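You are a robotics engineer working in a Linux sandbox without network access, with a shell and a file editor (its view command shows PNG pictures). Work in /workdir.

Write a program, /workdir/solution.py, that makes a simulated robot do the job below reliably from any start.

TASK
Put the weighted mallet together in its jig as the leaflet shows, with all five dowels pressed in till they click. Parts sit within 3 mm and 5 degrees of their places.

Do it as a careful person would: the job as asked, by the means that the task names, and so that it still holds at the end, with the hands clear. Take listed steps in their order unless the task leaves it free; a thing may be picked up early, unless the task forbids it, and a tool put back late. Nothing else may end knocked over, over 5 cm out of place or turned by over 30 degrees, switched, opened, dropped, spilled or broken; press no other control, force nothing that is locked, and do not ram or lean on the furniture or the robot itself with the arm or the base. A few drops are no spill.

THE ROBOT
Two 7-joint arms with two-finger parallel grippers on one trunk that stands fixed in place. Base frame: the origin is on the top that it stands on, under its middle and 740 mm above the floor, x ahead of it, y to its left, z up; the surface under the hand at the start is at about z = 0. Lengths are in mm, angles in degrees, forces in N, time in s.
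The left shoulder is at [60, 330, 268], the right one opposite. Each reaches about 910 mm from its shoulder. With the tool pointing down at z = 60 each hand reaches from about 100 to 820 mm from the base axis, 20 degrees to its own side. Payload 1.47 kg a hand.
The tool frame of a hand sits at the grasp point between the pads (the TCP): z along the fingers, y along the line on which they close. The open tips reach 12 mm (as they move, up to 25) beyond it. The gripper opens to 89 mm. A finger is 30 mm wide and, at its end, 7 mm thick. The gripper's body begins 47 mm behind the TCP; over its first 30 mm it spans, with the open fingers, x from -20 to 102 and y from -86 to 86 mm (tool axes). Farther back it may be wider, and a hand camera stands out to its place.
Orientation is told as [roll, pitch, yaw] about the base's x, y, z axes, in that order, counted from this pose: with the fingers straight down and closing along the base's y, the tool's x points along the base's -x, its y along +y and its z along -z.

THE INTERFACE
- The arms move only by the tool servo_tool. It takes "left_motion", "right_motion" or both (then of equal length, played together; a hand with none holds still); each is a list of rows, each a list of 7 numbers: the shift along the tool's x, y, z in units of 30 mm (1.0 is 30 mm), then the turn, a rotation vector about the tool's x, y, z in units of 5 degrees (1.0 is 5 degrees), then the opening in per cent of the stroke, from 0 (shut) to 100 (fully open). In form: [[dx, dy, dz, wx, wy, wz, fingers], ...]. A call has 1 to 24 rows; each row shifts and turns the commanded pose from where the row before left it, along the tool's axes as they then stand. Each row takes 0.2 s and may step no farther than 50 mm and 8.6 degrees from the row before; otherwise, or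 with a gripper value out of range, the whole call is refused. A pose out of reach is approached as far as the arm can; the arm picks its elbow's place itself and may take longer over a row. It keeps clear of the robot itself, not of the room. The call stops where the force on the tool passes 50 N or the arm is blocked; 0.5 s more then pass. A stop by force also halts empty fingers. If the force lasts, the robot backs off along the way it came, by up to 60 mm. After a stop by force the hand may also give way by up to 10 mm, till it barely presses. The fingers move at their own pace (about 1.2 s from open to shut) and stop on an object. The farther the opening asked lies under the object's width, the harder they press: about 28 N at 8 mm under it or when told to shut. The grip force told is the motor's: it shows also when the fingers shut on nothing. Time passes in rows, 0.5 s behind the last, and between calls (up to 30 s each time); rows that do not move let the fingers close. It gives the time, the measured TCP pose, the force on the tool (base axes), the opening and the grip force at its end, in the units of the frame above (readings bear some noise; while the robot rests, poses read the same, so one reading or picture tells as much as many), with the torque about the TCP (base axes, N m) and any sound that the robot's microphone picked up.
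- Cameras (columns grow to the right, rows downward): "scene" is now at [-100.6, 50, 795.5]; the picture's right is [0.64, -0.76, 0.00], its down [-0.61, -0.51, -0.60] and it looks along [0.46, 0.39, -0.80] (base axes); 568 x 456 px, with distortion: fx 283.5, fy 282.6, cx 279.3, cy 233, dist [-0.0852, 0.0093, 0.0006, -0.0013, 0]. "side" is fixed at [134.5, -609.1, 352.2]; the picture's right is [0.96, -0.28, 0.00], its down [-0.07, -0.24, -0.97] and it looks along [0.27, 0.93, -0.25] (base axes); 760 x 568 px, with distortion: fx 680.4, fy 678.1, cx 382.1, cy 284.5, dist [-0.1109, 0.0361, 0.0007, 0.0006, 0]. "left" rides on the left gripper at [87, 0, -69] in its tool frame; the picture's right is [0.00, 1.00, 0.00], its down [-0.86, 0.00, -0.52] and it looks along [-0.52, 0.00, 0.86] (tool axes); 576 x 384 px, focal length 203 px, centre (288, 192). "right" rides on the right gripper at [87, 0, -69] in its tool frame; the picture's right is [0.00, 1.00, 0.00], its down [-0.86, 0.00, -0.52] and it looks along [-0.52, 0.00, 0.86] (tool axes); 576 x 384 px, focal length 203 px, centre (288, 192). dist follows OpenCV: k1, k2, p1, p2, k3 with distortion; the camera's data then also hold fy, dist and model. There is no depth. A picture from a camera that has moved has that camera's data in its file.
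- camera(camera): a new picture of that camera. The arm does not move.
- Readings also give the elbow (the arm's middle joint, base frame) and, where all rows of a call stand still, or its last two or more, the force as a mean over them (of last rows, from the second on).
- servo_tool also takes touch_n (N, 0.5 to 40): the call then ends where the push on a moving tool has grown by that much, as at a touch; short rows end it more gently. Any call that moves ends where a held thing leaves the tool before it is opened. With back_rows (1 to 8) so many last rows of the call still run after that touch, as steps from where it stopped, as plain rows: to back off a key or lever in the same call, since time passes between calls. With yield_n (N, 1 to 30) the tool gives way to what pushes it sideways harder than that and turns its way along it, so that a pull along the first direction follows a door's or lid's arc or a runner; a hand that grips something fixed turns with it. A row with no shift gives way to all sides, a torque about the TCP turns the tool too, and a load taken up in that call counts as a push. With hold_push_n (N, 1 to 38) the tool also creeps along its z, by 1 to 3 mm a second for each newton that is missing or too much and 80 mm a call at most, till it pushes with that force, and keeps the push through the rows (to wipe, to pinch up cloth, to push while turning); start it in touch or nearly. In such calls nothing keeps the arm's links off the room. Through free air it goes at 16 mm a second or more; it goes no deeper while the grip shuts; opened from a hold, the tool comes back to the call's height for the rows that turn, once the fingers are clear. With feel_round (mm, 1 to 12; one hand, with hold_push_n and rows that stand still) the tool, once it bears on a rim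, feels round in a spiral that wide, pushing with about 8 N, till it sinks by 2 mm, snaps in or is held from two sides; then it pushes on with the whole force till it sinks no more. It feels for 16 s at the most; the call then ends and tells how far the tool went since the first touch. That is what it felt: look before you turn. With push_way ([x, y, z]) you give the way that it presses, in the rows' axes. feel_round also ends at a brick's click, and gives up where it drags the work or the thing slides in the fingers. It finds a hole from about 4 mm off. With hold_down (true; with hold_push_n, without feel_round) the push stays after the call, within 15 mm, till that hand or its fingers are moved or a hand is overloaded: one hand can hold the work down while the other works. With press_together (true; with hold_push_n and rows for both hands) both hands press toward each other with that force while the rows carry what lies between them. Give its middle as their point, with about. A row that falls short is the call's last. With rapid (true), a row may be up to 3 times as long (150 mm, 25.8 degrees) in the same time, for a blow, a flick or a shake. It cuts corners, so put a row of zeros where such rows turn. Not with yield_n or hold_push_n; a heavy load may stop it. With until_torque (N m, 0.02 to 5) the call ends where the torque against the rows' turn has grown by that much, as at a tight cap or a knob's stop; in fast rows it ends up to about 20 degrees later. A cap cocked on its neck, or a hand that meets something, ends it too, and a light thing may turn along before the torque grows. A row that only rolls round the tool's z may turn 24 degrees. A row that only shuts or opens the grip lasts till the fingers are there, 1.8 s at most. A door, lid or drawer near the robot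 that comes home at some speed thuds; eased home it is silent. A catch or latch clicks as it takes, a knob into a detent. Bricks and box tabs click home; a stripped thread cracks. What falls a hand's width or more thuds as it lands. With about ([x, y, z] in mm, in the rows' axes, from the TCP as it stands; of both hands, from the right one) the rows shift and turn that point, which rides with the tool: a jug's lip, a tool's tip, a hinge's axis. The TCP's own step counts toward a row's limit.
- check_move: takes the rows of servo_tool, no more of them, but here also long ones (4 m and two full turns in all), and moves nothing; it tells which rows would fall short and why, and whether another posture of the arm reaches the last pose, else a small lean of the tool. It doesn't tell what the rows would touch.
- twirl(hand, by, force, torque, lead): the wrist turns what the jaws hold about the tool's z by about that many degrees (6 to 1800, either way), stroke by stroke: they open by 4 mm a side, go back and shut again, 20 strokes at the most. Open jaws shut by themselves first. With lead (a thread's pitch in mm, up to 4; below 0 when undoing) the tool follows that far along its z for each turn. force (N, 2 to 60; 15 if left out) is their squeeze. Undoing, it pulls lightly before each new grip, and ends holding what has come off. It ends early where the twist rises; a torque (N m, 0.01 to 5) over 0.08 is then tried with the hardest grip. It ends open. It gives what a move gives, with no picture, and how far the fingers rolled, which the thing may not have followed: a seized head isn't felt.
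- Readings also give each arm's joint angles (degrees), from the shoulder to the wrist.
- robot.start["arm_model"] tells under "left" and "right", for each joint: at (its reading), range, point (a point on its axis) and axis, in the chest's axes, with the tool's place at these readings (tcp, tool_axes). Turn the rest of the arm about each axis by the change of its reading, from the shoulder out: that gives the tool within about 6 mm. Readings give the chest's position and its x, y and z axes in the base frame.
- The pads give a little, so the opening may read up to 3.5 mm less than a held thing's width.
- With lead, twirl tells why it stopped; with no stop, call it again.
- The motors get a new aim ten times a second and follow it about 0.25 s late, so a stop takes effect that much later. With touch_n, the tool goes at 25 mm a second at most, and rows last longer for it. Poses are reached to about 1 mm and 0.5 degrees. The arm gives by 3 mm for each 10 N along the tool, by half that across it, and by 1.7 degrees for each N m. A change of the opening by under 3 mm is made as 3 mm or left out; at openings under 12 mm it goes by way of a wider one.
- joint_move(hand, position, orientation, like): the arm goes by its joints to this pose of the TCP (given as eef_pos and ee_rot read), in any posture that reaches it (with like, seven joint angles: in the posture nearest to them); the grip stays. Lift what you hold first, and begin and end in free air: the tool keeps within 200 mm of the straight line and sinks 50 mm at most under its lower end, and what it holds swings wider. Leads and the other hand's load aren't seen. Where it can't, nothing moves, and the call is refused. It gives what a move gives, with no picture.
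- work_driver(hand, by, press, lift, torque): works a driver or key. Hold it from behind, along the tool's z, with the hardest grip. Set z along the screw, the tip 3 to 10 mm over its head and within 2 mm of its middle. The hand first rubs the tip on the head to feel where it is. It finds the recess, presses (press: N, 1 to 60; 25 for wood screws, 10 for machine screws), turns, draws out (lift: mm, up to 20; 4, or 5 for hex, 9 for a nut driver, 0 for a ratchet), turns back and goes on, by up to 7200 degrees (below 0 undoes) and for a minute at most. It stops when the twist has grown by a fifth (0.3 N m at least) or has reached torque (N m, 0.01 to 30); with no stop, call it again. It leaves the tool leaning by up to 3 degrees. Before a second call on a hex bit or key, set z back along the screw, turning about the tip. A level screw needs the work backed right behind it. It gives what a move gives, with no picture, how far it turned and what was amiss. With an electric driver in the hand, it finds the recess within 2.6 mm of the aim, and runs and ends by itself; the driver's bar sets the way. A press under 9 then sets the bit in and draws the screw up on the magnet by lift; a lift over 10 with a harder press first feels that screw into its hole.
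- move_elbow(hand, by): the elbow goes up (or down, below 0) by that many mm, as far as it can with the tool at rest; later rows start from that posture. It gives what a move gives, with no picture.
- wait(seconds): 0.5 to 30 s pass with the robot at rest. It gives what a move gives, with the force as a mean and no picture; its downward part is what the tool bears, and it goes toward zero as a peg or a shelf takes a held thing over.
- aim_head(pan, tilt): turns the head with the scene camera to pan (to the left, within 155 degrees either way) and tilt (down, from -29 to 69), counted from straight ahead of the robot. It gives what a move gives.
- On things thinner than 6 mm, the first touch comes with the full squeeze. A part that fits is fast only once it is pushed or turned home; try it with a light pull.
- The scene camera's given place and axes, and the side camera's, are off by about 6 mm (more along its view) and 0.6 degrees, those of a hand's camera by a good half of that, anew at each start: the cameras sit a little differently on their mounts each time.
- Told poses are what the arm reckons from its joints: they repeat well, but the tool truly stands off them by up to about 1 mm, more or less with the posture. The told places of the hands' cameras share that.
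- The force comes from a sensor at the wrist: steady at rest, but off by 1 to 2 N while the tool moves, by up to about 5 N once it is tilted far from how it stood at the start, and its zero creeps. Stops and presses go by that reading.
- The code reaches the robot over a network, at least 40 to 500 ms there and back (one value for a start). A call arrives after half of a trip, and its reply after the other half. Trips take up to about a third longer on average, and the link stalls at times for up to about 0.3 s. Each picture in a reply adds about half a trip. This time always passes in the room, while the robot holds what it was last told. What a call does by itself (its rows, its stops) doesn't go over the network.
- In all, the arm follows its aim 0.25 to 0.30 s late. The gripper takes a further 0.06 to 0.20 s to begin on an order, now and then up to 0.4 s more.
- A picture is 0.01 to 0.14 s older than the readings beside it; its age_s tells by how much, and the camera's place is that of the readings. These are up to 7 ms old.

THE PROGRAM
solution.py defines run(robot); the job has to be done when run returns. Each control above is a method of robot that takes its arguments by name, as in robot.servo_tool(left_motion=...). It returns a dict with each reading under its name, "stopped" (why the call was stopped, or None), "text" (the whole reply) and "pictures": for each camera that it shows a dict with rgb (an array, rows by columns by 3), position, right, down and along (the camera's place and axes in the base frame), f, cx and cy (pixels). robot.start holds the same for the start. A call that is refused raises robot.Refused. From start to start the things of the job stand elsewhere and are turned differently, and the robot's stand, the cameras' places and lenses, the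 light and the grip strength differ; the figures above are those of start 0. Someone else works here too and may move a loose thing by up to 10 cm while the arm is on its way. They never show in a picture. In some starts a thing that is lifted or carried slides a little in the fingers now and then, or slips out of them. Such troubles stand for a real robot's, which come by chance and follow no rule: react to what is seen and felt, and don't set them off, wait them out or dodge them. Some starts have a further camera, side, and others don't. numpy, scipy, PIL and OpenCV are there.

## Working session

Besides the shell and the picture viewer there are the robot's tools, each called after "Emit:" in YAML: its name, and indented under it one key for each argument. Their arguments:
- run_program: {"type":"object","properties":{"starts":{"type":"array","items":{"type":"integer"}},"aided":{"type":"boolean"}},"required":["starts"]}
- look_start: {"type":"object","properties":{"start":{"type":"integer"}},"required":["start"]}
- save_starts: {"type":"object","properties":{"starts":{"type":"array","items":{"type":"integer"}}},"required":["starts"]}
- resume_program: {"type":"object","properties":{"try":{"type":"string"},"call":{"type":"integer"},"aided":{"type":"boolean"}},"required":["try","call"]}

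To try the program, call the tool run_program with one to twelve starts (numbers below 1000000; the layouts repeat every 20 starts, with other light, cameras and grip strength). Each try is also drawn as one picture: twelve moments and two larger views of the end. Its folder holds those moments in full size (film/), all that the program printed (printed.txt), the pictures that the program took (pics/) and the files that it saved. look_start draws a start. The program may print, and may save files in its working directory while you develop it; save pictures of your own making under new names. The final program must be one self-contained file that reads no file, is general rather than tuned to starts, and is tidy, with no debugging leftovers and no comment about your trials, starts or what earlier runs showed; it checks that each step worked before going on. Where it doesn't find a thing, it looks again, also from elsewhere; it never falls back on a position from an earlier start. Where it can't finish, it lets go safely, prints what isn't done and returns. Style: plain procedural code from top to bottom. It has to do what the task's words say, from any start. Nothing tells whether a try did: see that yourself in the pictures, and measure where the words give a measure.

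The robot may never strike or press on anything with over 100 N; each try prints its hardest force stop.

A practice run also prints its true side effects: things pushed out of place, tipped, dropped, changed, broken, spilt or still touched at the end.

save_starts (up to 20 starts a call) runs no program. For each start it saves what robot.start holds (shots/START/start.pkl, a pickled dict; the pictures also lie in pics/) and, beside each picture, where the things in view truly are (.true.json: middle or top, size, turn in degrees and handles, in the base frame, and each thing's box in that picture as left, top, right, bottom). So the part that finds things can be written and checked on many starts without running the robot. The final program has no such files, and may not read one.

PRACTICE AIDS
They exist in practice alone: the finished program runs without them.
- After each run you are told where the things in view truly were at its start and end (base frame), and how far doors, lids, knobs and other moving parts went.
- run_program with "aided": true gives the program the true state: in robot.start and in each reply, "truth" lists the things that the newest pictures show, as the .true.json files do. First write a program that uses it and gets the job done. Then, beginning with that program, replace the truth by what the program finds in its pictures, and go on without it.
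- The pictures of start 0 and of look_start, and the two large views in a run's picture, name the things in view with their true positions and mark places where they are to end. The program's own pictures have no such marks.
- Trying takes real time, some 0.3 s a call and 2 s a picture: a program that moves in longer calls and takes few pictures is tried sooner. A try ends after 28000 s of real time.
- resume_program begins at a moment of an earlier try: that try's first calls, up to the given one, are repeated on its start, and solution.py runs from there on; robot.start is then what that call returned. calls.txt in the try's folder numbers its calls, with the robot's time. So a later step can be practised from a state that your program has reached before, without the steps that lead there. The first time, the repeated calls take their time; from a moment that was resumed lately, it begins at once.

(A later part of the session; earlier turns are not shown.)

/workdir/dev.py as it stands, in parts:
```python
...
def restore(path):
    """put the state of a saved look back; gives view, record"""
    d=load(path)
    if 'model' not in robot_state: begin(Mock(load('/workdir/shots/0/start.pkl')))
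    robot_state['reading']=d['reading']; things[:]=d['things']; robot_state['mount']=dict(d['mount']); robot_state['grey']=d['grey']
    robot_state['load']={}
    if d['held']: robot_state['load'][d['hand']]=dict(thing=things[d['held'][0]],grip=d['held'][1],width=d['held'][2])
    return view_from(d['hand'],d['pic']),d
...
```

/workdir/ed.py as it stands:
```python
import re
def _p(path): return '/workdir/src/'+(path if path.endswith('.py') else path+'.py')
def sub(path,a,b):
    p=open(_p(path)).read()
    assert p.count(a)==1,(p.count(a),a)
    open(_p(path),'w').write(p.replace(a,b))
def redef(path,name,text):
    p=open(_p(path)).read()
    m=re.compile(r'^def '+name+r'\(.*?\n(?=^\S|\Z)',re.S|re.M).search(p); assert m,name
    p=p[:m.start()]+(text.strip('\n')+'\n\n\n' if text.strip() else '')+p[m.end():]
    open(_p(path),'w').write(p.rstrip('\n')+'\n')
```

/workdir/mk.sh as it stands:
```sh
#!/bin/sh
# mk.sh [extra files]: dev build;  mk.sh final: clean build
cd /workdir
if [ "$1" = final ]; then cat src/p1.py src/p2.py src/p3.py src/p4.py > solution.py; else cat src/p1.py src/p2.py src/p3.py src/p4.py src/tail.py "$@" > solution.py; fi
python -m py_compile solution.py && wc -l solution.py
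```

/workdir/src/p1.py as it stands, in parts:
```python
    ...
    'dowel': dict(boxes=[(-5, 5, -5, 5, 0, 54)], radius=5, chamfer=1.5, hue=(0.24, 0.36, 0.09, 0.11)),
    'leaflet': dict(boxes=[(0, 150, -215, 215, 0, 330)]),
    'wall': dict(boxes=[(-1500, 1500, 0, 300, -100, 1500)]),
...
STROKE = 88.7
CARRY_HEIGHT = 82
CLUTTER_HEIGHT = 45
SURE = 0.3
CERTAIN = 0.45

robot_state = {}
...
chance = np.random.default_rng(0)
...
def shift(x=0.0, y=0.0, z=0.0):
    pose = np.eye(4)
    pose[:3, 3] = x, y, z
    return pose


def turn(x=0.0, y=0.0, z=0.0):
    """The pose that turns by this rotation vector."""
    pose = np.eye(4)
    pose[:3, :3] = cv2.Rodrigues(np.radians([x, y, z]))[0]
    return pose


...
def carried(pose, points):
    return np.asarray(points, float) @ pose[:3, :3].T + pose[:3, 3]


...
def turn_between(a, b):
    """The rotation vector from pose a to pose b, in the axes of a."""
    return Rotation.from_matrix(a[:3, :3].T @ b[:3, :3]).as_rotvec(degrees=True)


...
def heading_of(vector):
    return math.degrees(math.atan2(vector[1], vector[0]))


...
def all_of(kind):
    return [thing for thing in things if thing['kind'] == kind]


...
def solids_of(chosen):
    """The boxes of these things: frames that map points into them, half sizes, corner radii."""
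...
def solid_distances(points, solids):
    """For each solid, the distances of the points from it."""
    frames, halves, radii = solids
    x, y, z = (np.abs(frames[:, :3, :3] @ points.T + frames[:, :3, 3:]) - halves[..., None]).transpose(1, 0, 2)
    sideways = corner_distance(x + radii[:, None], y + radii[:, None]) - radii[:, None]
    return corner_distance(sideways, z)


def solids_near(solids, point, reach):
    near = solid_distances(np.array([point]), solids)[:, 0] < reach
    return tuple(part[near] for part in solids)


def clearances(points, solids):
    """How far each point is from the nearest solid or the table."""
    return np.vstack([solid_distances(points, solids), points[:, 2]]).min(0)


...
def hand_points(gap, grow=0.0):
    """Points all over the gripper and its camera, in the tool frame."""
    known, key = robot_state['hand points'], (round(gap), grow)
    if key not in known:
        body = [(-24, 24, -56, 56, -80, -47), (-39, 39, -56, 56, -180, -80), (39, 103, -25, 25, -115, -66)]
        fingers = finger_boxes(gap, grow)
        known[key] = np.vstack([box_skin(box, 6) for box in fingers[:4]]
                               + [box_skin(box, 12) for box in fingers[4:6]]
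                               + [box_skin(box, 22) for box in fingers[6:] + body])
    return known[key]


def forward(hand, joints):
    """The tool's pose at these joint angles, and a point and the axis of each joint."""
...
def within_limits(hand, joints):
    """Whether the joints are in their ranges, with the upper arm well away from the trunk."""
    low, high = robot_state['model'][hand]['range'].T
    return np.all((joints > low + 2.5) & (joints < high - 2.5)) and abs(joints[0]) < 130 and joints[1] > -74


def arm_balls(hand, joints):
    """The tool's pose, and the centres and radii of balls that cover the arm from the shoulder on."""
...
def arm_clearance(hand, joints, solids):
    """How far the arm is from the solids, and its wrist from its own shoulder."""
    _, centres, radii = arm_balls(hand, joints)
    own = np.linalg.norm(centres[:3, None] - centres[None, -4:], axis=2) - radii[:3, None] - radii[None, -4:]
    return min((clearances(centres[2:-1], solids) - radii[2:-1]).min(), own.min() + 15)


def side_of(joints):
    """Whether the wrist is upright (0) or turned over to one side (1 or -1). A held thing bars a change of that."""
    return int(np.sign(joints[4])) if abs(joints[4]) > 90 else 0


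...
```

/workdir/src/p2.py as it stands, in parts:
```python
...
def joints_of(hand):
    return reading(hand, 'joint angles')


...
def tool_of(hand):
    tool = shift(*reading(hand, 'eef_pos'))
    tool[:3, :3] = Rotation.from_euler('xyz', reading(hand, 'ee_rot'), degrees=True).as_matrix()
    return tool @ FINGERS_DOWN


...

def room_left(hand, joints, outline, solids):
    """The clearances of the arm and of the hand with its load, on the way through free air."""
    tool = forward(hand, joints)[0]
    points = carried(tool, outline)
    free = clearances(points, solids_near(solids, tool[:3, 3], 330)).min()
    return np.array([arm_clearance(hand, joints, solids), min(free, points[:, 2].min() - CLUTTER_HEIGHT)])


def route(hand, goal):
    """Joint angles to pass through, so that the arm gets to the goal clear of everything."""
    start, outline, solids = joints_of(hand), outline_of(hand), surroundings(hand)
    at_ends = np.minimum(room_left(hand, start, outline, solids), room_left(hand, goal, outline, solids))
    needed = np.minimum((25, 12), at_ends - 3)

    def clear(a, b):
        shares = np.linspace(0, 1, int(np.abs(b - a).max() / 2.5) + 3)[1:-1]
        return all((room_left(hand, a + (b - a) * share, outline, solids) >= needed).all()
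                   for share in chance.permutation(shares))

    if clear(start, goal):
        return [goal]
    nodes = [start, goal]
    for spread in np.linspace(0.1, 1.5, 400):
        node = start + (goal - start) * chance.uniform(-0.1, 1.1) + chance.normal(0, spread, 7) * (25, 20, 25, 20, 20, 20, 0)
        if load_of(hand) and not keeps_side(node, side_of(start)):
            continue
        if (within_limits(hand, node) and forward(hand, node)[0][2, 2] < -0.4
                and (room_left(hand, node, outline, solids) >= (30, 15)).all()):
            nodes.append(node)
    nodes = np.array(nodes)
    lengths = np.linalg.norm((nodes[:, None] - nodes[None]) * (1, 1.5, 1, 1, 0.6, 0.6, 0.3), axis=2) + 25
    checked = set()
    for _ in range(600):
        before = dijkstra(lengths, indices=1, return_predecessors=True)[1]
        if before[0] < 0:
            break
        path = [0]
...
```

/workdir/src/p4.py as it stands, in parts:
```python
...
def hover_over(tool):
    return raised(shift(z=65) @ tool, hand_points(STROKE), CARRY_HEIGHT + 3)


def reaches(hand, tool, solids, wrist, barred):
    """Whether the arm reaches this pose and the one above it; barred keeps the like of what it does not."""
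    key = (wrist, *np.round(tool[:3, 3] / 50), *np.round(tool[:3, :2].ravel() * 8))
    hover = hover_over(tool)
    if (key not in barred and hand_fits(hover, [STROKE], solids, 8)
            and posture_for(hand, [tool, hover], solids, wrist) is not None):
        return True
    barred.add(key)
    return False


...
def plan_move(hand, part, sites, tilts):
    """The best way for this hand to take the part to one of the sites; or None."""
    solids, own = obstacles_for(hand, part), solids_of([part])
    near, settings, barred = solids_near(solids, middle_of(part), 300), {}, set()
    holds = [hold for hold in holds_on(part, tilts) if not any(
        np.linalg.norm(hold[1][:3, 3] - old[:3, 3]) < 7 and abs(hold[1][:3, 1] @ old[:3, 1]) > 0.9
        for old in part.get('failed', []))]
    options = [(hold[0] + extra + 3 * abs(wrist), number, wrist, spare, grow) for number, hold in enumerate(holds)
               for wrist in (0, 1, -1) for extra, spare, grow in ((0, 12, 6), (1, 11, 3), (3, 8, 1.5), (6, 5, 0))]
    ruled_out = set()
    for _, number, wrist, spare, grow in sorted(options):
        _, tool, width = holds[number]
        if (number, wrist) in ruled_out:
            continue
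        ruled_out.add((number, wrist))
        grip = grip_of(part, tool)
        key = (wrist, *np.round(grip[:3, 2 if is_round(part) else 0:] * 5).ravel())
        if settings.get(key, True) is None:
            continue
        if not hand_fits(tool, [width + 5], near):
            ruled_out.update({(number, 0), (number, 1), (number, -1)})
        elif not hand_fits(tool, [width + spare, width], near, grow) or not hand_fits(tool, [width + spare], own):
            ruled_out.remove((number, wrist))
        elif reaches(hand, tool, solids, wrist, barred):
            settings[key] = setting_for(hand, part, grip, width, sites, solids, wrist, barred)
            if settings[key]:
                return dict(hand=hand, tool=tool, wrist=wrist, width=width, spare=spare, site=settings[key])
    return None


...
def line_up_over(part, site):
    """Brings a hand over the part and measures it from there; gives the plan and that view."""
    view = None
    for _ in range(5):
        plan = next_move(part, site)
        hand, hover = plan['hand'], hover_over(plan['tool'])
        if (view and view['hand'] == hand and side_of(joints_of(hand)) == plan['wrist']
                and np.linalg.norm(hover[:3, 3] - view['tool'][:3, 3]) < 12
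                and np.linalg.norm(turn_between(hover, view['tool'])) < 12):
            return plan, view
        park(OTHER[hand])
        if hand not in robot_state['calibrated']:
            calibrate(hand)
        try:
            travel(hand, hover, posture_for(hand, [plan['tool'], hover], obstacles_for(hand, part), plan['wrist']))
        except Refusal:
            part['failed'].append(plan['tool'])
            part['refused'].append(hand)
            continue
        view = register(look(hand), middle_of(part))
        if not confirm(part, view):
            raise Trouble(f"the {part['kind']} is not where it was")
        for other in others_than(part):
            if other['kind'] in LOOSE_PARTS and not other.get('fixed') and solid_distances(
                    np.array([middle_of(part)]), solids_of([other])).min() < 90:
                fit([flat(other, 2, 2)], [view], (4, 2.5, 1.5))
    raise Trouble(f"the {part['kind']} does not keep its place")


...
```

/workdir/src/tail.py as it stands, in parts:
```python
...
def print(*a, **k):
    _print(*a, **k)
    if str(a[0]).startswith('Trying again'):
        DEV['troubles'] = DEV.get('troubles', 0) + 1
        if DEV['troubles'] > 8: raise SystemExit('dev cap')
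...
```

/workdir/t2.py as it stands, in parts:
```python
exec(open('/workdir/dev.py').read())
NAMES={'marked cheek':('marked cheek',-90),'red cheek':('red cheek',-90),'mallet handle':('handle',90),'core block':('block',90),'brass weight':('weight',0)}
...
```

View /workdir/runs/013_start18/film.png

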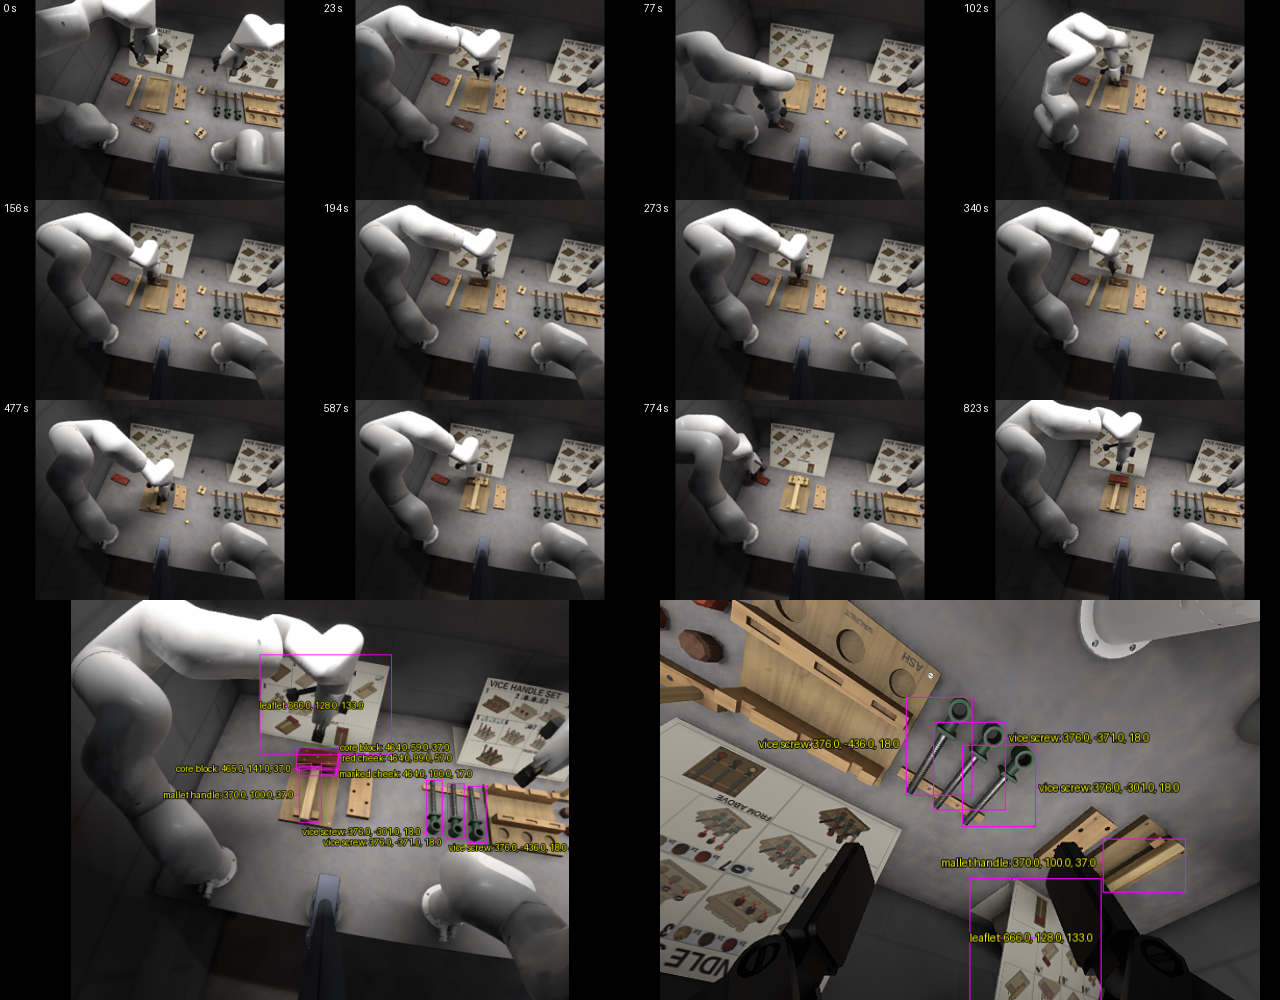

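```bash
cd /workdir; cat > t19.py <<'EOF'
import sys
exec(open('/workdir/dev.py').read())
def rep(run,a,b,true):
    va,da=restore(f'runs/{run}/v{a:03d}.pkl'); ja=joints_of('left')
    vb,db=restore(f'runs/{run}/v{b:03d}.pkl'); jb=joints_of('left')
    print(ja,jb,va['tool'][:3,3].round(),vb['tool'][:3,3].round(),heading_of(va['tool'][:3,0]),heading_of(vb['tool'][:3,0]))
    model=solids_of(all_of('leaflet')[:1])
    tl=dict(kind='leaflet',pose=shift(true[0],true[1])@turn(z=true[2]+90)@shift(-96.5)@turn(y=36),boxes=[(0,3,-210,210,0,328)])
    print('true foot',tl['pose'][:3,3].round(),'model',all_of('leaflet')[0]['pose'][:3,3].round())
    ts=solids_of([tl]); out=hand_points(STROKE)
    def cl(j):
        tool=forward('left',j)[0]; pts=carried(tool,out); d=solid_distances(pts,ts).min(0); i=d.argmin()
        _,c,r=arm_balls('left',j)
        return f"{tool[:3,3].round()} hand model {solid_distances(pts,model).min():.0f} true {d[i]:.0f} at {out[i].round()} arm {(solid_distances(c,ts).min(0)-r).min():.0f}"
    for s in np.linspace(0,1,11): print('  lin',round(s,1),cl(ja+(jb-ja)*s))
    restore(f'runs/{run}/v{a:03d}.pkl')
    for k in range(3):
        r=route('left',jb); print('route',[x.round().tolist() for x in r])
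rep('013_start18',55,56,(659,134,-96))
rep('013_start25',48,49,(601,84,-93))
EOF
python t19.py
```

```text
[ 25.3   4.1  -0.4 130.7   0.4  45.2 114.5] [ 45.9  59.2   0.2  55.2 -17.9  45.4  41.5] [465. 141. 123.] [ 629. -206.  102.] 89.9 -14.800000000000004
true foot [563. 144.   0.] model [566. 144.   0.]
  lin 0.0 [465. 141. 123.] hand model 103 true 101 at [-15.  52.  12.] arm 159
  lin 0.1 [497. 110. 129.] hand model 79 true 77 at [15. 52. 12.] arm 136
  lin 0.2 [527.  78. 132.] hand model 55 true 52 at [15. 52. 12.] arm 114
  lin 0.3 [553.  43. 133.] hand model 33 true 31 at [15. 52. 12.] arm 94
  lin 0.4 [576.   8. 133.] hand model 15 true 12 at [15. 52. 12.] arm 76
  lin 0.5 [595. -28. 131.] hand model -1 true -1 at [15. 48. 12.] arm 59
  lin 0.6 [610. -65. 127.] hand model 9 true 7 at [103.  25. -66.] arm 44
  lin 0.7 [ 621. -102.  122.] hand model -1 true -1 at [103.   8. -66.] arm 36
  lin 0.8 [ 628. -138.  116.] hand model -1 true 4 at [ 15. -57.  -9.] arm 46
  lin 0.9 [ 631. -173.  110.] hand model 10 true 12 at [ 15. -86. -40.] arm 66
  lin 1.0 [ 630. -206.  102.] hand model 38 true 42 at [-15. -86. -40.] arm 92
route [[44.0, 43.0, 1.0, 79.0, -11.0, 47.0, 67.0], [46.0, 59.0, 0.0, 55.0, -18.0, 45.0, 42.0]]
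route [[39.0, 35.0, 5.0, 88.0, -13.0, 48.0, 75.0], [46.0, 59.0, 0.0, 55.0, -18.0, 45.0, 42.0]]
route [[43.0, 40.0, 0.0, 80.0, -14.0, 42.0, 67.0], [46.0, 59.0, 0.0, 55.0, -18.0, 45.0, 42.0]]
[ 25.6  -4.    1.9 140.5   1.3  43.3 116.4] [  49.9   52.3    1.3   61.4  -12.    63.6 -103.7] [414. 143. 123.] [ 530. -188.  100.] 89.80000000000001 -159.5
true foot [505.  89.   0.] model [506.  84.   0.]
  lin 0.0 [415. 143. 122.] hand model 99 true 98 at [-15.  52.  12.] arm 155
  lin 0.1 [440. 112. 130.] hand model 81 true 79 at [15. 52. 12.] arm 138
  lin 0.2 [463.  79. 135.] hand model 70 true 69 at [15. 52. 12.] arm 122
  lin 0.3 [483.  45. 138.] hand model 55 true 53 at [103.  25. -66.] arm 106
  lin 0.4 [500.  11. 138.] hand model 42 true 40 at [103. -25. -66.] arm 92
  lin 0.5 [514. -24. 136.] hand model 32 true 30 at [ 15. -52.  12.] arm 80
  lin 0.6 [524. -58. 132.] hand model 12 true 9 at [ 15. -52.  12.] arm 69
  lin 0.7 [531. -92. 126.] hand model 1 true -1 at [  3. -52.  12.] arm 60
  lin 0.8 [ 534. -126.  119.] hand model -5 true 1 at [-15. -44.   6.] arm 53
  lin 0.9 [ 534. -157.  110.] hand model 43 true 41 at [-15.  44.  12.] arm 56
  lin 1.0 [ 530. -187.   99.] hand model 28 true 27 at [-15.  52.  12.] arm 70
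route [[46.0, 33.0, 5.0, 87.0, -10.0, 56.0, -38.0], [50.0, 52.0, 1.0, 61.0, -12.0, 64.0, -104.0]]
route [[38.0, 15.0, 3.0, 105.0, -10.0, 52.0, 7.0], [50.0, 52.0, 1.0, 61.0, -12.0, 64.0, -104.0]]
route [[47.0, 42.0, 2.0, 74.0, -8.0, 63.0, -58.0], [50.0, 52.0, 1.0, 61.0, -12.0, 64.0, -104.0]]
```

```bash
cd /workdir; grep -A32 "STEP ('marked" runs/013_start7/printed.txt | cut -c1-190
```

```text
STEP ('marked cheek', 0, 0) [52s] real 75
    look 9 line_up_over [74s]
  confirm True [0.84, 0.8] marked cheek [136.6, 527.7, 9.0] yaw 32.1 tilt 0.0 | err [-0.4, -0.3, 0.0] dyaw 0.1 ttilt 0
    look 10 line_up_over [78s]
  confirm True [0.79, 0.75, 0.31] marked cheek [136.5, 528.2, 9.0] yaw 32.1 tilt 0.0 | err [-0.5, 0.2, 0.0] dyaw 0.1 ttilt 0
    look 11 line_up_over [87s]
  confirm True [0.87, 0.83] marked cheek [136.2, 527.6, 9.0] yaw 32.0 tilt 0.0 | err [-0.8, -0.4, 0.0] dyaw 0.0 ttilt 0
    look 12 line_up_over [96s]
  confirm True [0.84, 0.8] marked cheek [136.5, 527.7, 9.0] yaw 32.0 tilt 0.0 | err [-0.5, -0.3, 0.0] dyaw 0.0 ttilt 0
    look 13 line_up_over [100s]
  confirm True [0.8, 0.76, 0.32] marked cheek [136.4, 528.2, 9.0] yaw 32.1 tilt 0.0 | err [-0.6, 0.2, 0.0] dyaw 0.1 ttilt 0
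Trying again, as the marked cheek does not keep its place.
    look 14 line_up_over [106s]
  confirm True [0.83, 0.79, 0.31] marked cheek [136.3, 527.5, 9.0] yaw 32.0 tilt 0.0 | err [-0.7, -0.5, 0.0] dyaw -0.0 ttilt 0
    look 15 line_up_over [112s]
  confirm True [0.82, 0.78] marked cheek [136.5, 527.7, 9.0] yaw 32.1 tilt 0.0 | err [-0.5, -0.3, 0.0] dyaw 0.1 ttilt 0
    look 16 line_up_over [115s]
  confirm True [0.81, 0.77, 0.32] marked cheek [136.6, 527.8, 9.0] yaw 32.1 tilt 0.0 | err [-0.4, -0.2, 0.0] dyaw 0.1 ttilt 0
  pick left final head -58 tilt 10 w 58.0+12 tcp [0.0, 1.1, 29.4]
    look 17 aim_at [134s]
  grip 0.83 d [0.0, 0.1, -0.5] rot [-0.0, 0.2, 0.1] reg [-0.0, 0.5, -0.2] marked cheek [464.7, 351.6, 91.5] yaw 180.0 tilt 0.2 | err [-0.3, 0.6, 0.5] dyaw -0.0 ttilt 0
    look 18 aim_at [140s]
  grip 0.77 d [0.0, -0.0, -0.1] rot [0.1, -0.1, -0.0] reg [0.0, 0.7, -0.2] marked cheek [464.2, 351.3, 31.6] yaw -179.7 tilt 0.2 | err [0.2, 1.3, -0.4] dyaw 0.3 ttilt 0
  lowered True height 4.1 (release 4, entry 8)
    look 19 inspect [152s]
  inspect -0.2 [0.85, 0.85, 0.84] off [-0.5, -0.3, -0.2] marked cheek [463.8, 350.6, 16.8] yaw 0.2 tilt 0.1 | err [-0.2, 0.6, -0.2] dyaw 0.2 ttilt 0
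STEP ('dowel', -19.5, 41) [152s] real 117
    look 20 line_up_over [156s]
  confirm True [0.59, 0.0] dowel [307.8, 212.2, 31.0] yaw 0.2 tilt 0.0 | err [-0.2, 0.2, 0.0] ttilt 0
  pick left final head 0 tilt 0 w 10+12 tcp [0.0, 0.0, 58.0]
    look 21 aim_at [169s]
  grip 0.79 d [-0.1, 0.0, 0.6] rot [0.0, -0.3, 0.0] reg [0.1, 0.3, -0.2] dowel [444.0, 392.0, 108.2] yaw 0.2 tilt 0.5 | err [-0.0, 1.0, 0.2] ttilt 0
    look 22 aim_at [174s]
```

```bash
cd /workdir; cat > /tmp/e.py <<'EOF'
import sys; sys.path.insert(0,'/workdir')
from ed import *
sub('p1',"(39, 103, -25, 25, -115, -66)","(39, 103, -25, 25, -115, -59)")
sub('p1',"'leaflet': dict(boxes=[(0, 150, -215, 215, 0, 330)]),","'leaflet': dict(boxes=[(-6, 150, -222, 222, 0, 336)]),")
redef('p2','room_left','''
def room_left(hand, joints, outline, solids, backdrop):
    """Clearances on the way: of the arm, of the hand with its load, and of either from the wall and the leaflets."""
    tool, centres, radii = arm_balls(hand, joints)
    points = carried(tool, outline)
    free = min(clearances(points, solids_near(solids, tool[:3, 3], 330)).min(), points[:, 2].min() - CLUTTER_HEIGHT)
    wide = min(clearances(points + (0, 0, 0), backdrop).min(), (clearances(centres[4:], backdrop) - radii[4:]).min())
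    return np.array([arm_clearance(hand, joints, solids), free, wide])
'''.replace("points + (0, 0, 0)","points"))
sub('p2','''    at_ends = np.minimum(room_left(hand, start, outline, solids), room_left(hand, goal, outline, solids))
    needed = np.minimum((25, 12), at_ends - 3)

    def clear(a, b):
        shares = np.linspace(0, 1, int(np.abs(b - a).max() / 2.5) + 3)[1:-1]
        return all((room_left(hand, a + (b - a) * share, outline, solids) >= needed).all()
                   for share in chance.permutation(shares))
''','''    backdrop = solids_of(all_of('wall') + all_of('leaflet'))
    ends = [(joints, room_left(hand, joints, outline, solids, backdrop) - 3) for joints in (start, goal)]

    def free(joints):
        near_ends = [room + np.array([0, 0, 0.6]) * np.abs(joints - end)[:6].max() for end, room in ends]
        return (room_left(hand, joints, outline, solids, backdrop) >= np.min([TRAVEL_ROOM, *near_ends], axis=0)).all()

    def clear(a, b):
        shares = np.linspace(0, 1, int(np.abs(b - a).max() / 2.5) + 3)[1:-1]
        return all(free(a + (b - a) * share) for share in chance.permutation(shares))
''')
sub('p2','''        if (within_limits(hand, node) and forward(hand, node)[0][2, 2] < -0.4
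                and (room_left(hand, node, outline, solids) >= (30, 15)).all()):
''','''        if (within_limits(hand, node) and forward(hand, node)[0][2, 2] < -0.4
                and (room_left(hand, node, outline, solids, backdrop) >= np.add(TRAVEL_ROOM, 4)).all()):
''')
sub('p1',"CLUTTER_HEIGHT = 45\n","CLUTTER_HEIGHT = 45\nTRAVEL_ROOM = (25, 12, 45)\n")
sub('p4','''def reaches(hand, tool, solids, wrist, barred):''','''def is_over(hand, tool, wrist):
    """Whether the hand hovers over this pose, with its wrist on that side."""
    hover, now = hover_over(tool), tool_of(hand)
    return (side_of(joints_of(hand)) == wrist and np.linalg.norm(hover[:3, 3] - now[:3, 3]) < 12
            and np.linalg.norm(turn_between(hover, now)) < 12)


def reaches(hand, tool, solids, wrist, barred):''')
sub('p4','''    options = [(hold[0] + extra + 3 * abs(wrist), number, wrist, spare, grow) for number, hold in enumerate(holds)
               for wrist in (0, 1, -1) for extra, spare, grow in ((0, 12, 6), (1, 11, 3), (3, 8, 1.5), (6, 5, 0))]
''','''    postures = [(cost + 3 * abs(wrist) - 4 * is_over(hand, tool, wrist), number, wrist)
                for number, (cost, tool, _) in enumerate(holds) for wrist in (0, 1, -1)]
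    options = [(cost + extra, number, wrist, spare, grow) for cost, number, wrist in postures
               for extra, spare, grow in ((0, 12, 6), (1, 11, 3), (3, 8, 1.5), (6, 5, 0))]
''')
sub('p4','''        if (view and view['hand'] == hand and side_of(joints_of(hand)) == plan['wrist']
                and np.linalg.norm(hover[:3, 3] - view['tool'][:3, 3]) < 12
                and np.linalg.norm(turn_between(hover, view['tool'])) < 12):
            return plan, view
''','''        if view and view['hand'] == hand and is_over(hand, plan['tool'], plan['wrist']):
            return plan, view
''')
sub('p4','''    hover, now = hover_over(tool), tool_of(hand)
    return (side_of(joints_of(hand)) == wrist and np.linalg.norm(hover[:3, 3] - now[:3, 3]) < 12
            and np.linalg.norm(turn_between(hover, now)) < 12)
''','''    now = robot_state['aim'][hand]
    return (np.linalg.norm(tool[:2, 3] - now[:2, 3]) < 12 and abs(hover_over(tool)[2, 3] - now[2, 3]) < 12
            and side_of(joints_of(hand)) == wrist and np.linalg.norm(turn_between(tool, now)) < 12)
''')
EOF
python /tmp/e.py; (timeout 570 python t2.py 5 18 7 13 16 14 2 3 4 6 > /tmp/a.txt 2>&1 &) ; timeout 570 python t2.py 1 8 9 10 11 12 15 17 19 > /tmp/b.txt 2>&1; sleep 5; cat /tmp/a.txt /tmp/b.txt | grep -v park | sed 's/tcp in part.*put head/put/' | cut -c1-200
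```

```text
layout 1
   views 8 13
layout 8
   views 8 12
   marked cheek left final at [163. 475.  29.] head 44 tilt 10 w 58.0 spare 12 put 90 ways 1 2 [-69, -47, 20, 174, 14, 62, -20] [7, -1, 0, 140, 15, 41, 86] t 0.6 0.9
   block left final at [578.  43.  30.] head -48 tilt 10 w 58.0 spare 12 put 90 ways 3 3 [30, 39, 0, 82, -3, 69, -16] [12, 0, 0, 139, 15, 40, 90] t 0.6 3.2
layout 9
   views 8 12
layout 10
   views 8 12
   marked cheek left spare [355. 150.  16.] at [181. 458.  28.] head -44 tilt 25 w 58.0 spare 11 put -0 ways 4 4 [16, -3, -25, 155, 151, -48, 151] [-13, 46, 55, 100, 158, -73, -130] t 2.5 6.3
   block left final at [178.  19.  30.] head 24 tilt 10 w 58.0 spare 12 put 90 ways 1 1 [65, -13, 0, 155, 16, 40, 76] [15, 1, 0, 138, 15, 40, 94] t 0.4 0.5
   weight left final at [334.  50.  41.] head -90 tilt 10 w 20 spare 12 put 4 ways 1 1 [49, 1, 0, 136, -9, 50, -35] [26, 12, 0, 118, 6, 58, 27] t 0.5 0.6
layout 11
   views 8 12
   block left final at [186. 236.  28.] head 16 tilt 0 w 58.0 spare 12 put 90 ways 3 3 [118, -47, -55, 166, 134, -56, -60] [-27, 26, 25, 105, 166, -52, -86] t 0.6 0.9
   red cheek left final at [447. 663.  26.] head -50 tilt 10 w 58.0 spare 12 put 90 ways 1 2 [-37, 18, 0, 117, -14, 47, -78] [-7, 0, 0, 139, 14, 44, 72] t 0.1 0.3
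layout 12
   views 8 12
layout 15
   views 7 13
   marked cheek left final at [235. 378.  29.] head -1 tilt 10 w 58.0 spare 12 put 90 ways 1 3 [-13, -44, 0, 174, -3, 60, -12] [30, -1, 0, 141, 15, 36, 108] t 0.6 2.1
   weight left final at [ 151. -103.   39.] head 0 tilt 10 w 20 spare 12 put -2 ways 1 1 [74, 7, 0, 130, 13, 46, 65] [26, 3, 0, 131, 5, 55, 21] t 4.2 4.4
   weight left final at [ 181. -200.   39.] head 0 tilt 10 w 20 spare 12 put 6 ways 1 1 [74, 24, 0, 106, 12, 53, 66] [34, 9, 0, 123, 8, 55, 35] t 1.4 1.5
layout 17
   views 8 12
   weight left final at [123. -19.  34.] head 0 tilt 0 w 20 spare 12 put 9 ways 4 2 [112, 20, -40, 119, -162, -46, -118] [42, 33, -25, 94, -164, -57, -159] t 2.4 5.0
   red cheek left final at [396. 369.  26.] head 86 tilt 10 w 58.0 spare 12 put 90 ways 1 2 [-2, -13, 0, 155, -16, 38, 97] [35, 14, 0, 119, -10, 53, 132] t 0.9 1.0
layout 19
   views 8 12
   marked cheek left final at [171. 457.  29.] head -70 tilt 10 w 58.0 spare 12 put 90 ways 4 2 [4, -22, -25, 163, 150, -42, 114] [-18, 31, 40, 103, 167, -50, -65] t 3.0 5.5
```

```bash
cd /workdir; sleep 45; pgrep -f t2.py; cat /tmp/a.txt | grep -v park | sed 's/tcp in part.*put head/put/' | cut -c1-200
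```

```text
5362
5365
```

```bash
cd /workdir; for i in $(seq 50); do pgrep -f "python t2.py" >/dev/null || break; sleep 6; done; cat /tmp/a.txt | grep -v park | sed 's/tcp in part.*put head/put/' | cut -c1-200
```

```text
layout 5
   views 7 12
   marked cheek left final at [201. 378.  29.] head -54 tilt 10 w 58.0 spare 12 put 90 ways 4 2 [-1, -15, 0, 159, 168, -42, 135] [0, 30, 40, 104, 166, -47, -46] t 2.8 5.6
   block left spare [330. 242.   0.] at [  98. -185.   34.] head 70 tilt 25 w 48.0 spare 12 put -0 ways 3 3 [94, 28, -25, 106, -132, -36, -72] [44, 30, -40, 115, -158, -70, 171] t 14.9 18.1
   block left final at [ 522. -191.   30.] head -159 tilt 10 w 58.0 spare 11 put -90 ways 3 3 [51, 52, 0, 62, -11, 63, -103] [42, 11, 0, 122, -9, 54, -42] t 0.2 3.1
   red cheek left final at [449. 375.  26.] head -90 tilt 10 w 58.0 spare 12 put 90 ways 4 2 [1, 23, 0, 111, 166, -48, 101] [-3, 28, 40, 107, 167, -46, -49] t 1.5 4.8
layout 18
   views 8 12
   marked cheek left final at [153. 144.  29.] head 78 tilt 10 w 58.0 spare 12 put 90 ways 4 2 [18, -18, 25, 158, -152, -37, -81] [41, 33, -25, 95, -152, -54, -87] t 2.3 2.6
   block left final at [ 156. -201.   30.] head 54 tilt 10 w 58.0 spare 12 put 90 ways 1 2 [78, 19, 0, 118, 12, 38, 122] [22, 3, 0, 135, 15, 39, 100] t 0.1 0.4
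   weight left spare [355.  46.  16.] at [ 628. -206.   35.] head -15 tilt 25 w 20 spare 12 put 18 ways 3 3 [46, 58, 0, 57, -18, 45, 42] [53, -5, 0, 146, -41, 38, 103] t 15.0 16.7
   red cheek left final at [450. 377.  26.] head -107 tilt 10 w 58.0 spare 12 put 90 ways 2 3 [49, 1, -60, 139, 14, 46, -128] [33, 12, 0, 122, -11, 52, 130] t 0.4 0.9
layout 7
   views 8 12
   GLIDE FAIL [-29. -34. -60. 177. -56.  36. -92.] [137. 528. 109.] [137. 528.  27.]
   block left final at [181. 236.  28.] head -88 tilt 0 w 58.0 spare 12 put 90 ways 3 4 [121, -50, -55, 167, 133, -58, -160] [-27, 27, 25, 105, 166, -52, -86] t 0.9 1.3
layout 13
   views 7 13
   marked cheek left final at [247. 363.  29.] head -82 tilt 10 w 58.0 spare 12 put 90 ways 4 2 [7, -10, 0, 153, 165, -40, 117] [-3, 28, 40, 107, 168, -47, -50] t 2.0 6.1
   block left final at [132.  -4.  28.] head 36 tilt 0 w 58.0 spare 12 put 90 ways 4 2 [111, 18, -40, 122, -164, -45, -83] [47, 25, -25, 107, -167, -51, -74] t 0.4 3.9
   weight left spare [305.  46.  16.] at [ 170. -255.   35.] head 15 tilt 25 w 20 spare 12 put 7 ways 2 2 [39, 40, 40, 96, 1, 53, 87] [39, 5, 0, 130, 20, 64, 34] t 7.4 7.5
layout 16
   views 8 12
   marked cheek left final at [237. 403.  29.] head -17 tilt 10 w 58.0 spare 12 put 90 ways 1 2 [-17, -42, 0, 173, -7, 57, -30] [18, 2, 0, 137, 15, 39, 96] t 1.3 1.5
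   block left final at [151.  -7.  28.] head 90 tilt 0 w 58.0 spare 12 put 90 ways 3 2 [108, 19, -40, 121, -163, -46, -33] [37, 30, -25, 100, -165, -54, -84] t 0.6 1.0
   block left final at [ 190. -234.   30.] head 49 tilt 10 w 58.0 spare 12 put 90 ways 3 1 [57, 27, 20, 107, -1, 42, 124] [26, 6, 0, 132, 15, 39, 104] t 0.1 0.4
layout 14
   views 8 13
   marked cheek left final at [170. 242.  29.] head 75 tilt 10 w 58.0 spare 12 put 90 ways 4 2 [86, -17, -25, 160, 160, -45, -27] [10, 35, 25, 94, 154, -62, -45] t 1.8 3.6
layout 2
   views 8 11
layout 3
   views 8 12
   weight left final at [175. 201.  39.] head -30 tilt 10 w 20 spare 12 put 11 ways 2 2 [11, -57, 40, 173, 35, 73, -13] [-17, -1, 0, 135, -1, 55, -5] t 12.9 13.1
layout 4
   views 8 12
   weight left final at [ 82. -61.  39.] head 0 tilt 10 w 20 spare 12 put 1 ways 4 3 [98, 25, -25, 110, -154, -53, -121] [50, 48, -55, 90, -141, -75, 167] t 3.5 7.3
   weight left final at [165. -65.  34.] head 0 tilt 0 w 20 spare 12 put -2 ways 3 1 [94, 27, -25, 105, -165, -50, -118] [45, 36, -25, 89, -163, -59, -167] t 2.5 2.9
layout 6
   views 8 12
   handle left final at [183. 261.  32.] head -90 tilt 0 w 32.0 spare 12 put 180 ways 3 3 [88, -34, -40, 165, 150, -46, 165] [-52, 14, 55, 127, 164, -46, 14] t 0.3 0.8
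   weight left final at [238. 245.  39.] head -90 tilt 10 w 20 spare 12 put -1 ways 2 2 [51, -47, -20, 173, -26, 61, -38] [-8, 5, 0, 129, -2, 57, -8] t 1.8 2.1
```

```bash
cd /workdir; echo "DROP['p']=0.35" > /tmp/x_p.py; ./mk.sh src/x_drop.py /tmp/x_p.py; grep -c "('leaflet'" runs/01[23]_*/printed.txt | tr '\n' ' '
```

```text
1778 solution.py
runs/012_start10/printed.txt:2 runs/012_start18/printed.txt:2 runs/012_start25/printed.txt:2 runs/012_start3/printed.txt:2 runs/012_start4/printed.txt:2 runs/012_start6/printed.txt:2 runs/013_start13/printed.txt:2 runs/013_start14/printed.txt:2 runs/013_start16/printed.txt:2 runs/013_start18/printed.txt:2 runs/013_start25/printed.txt:2 runs/013_start7/printed.txt:2 
```

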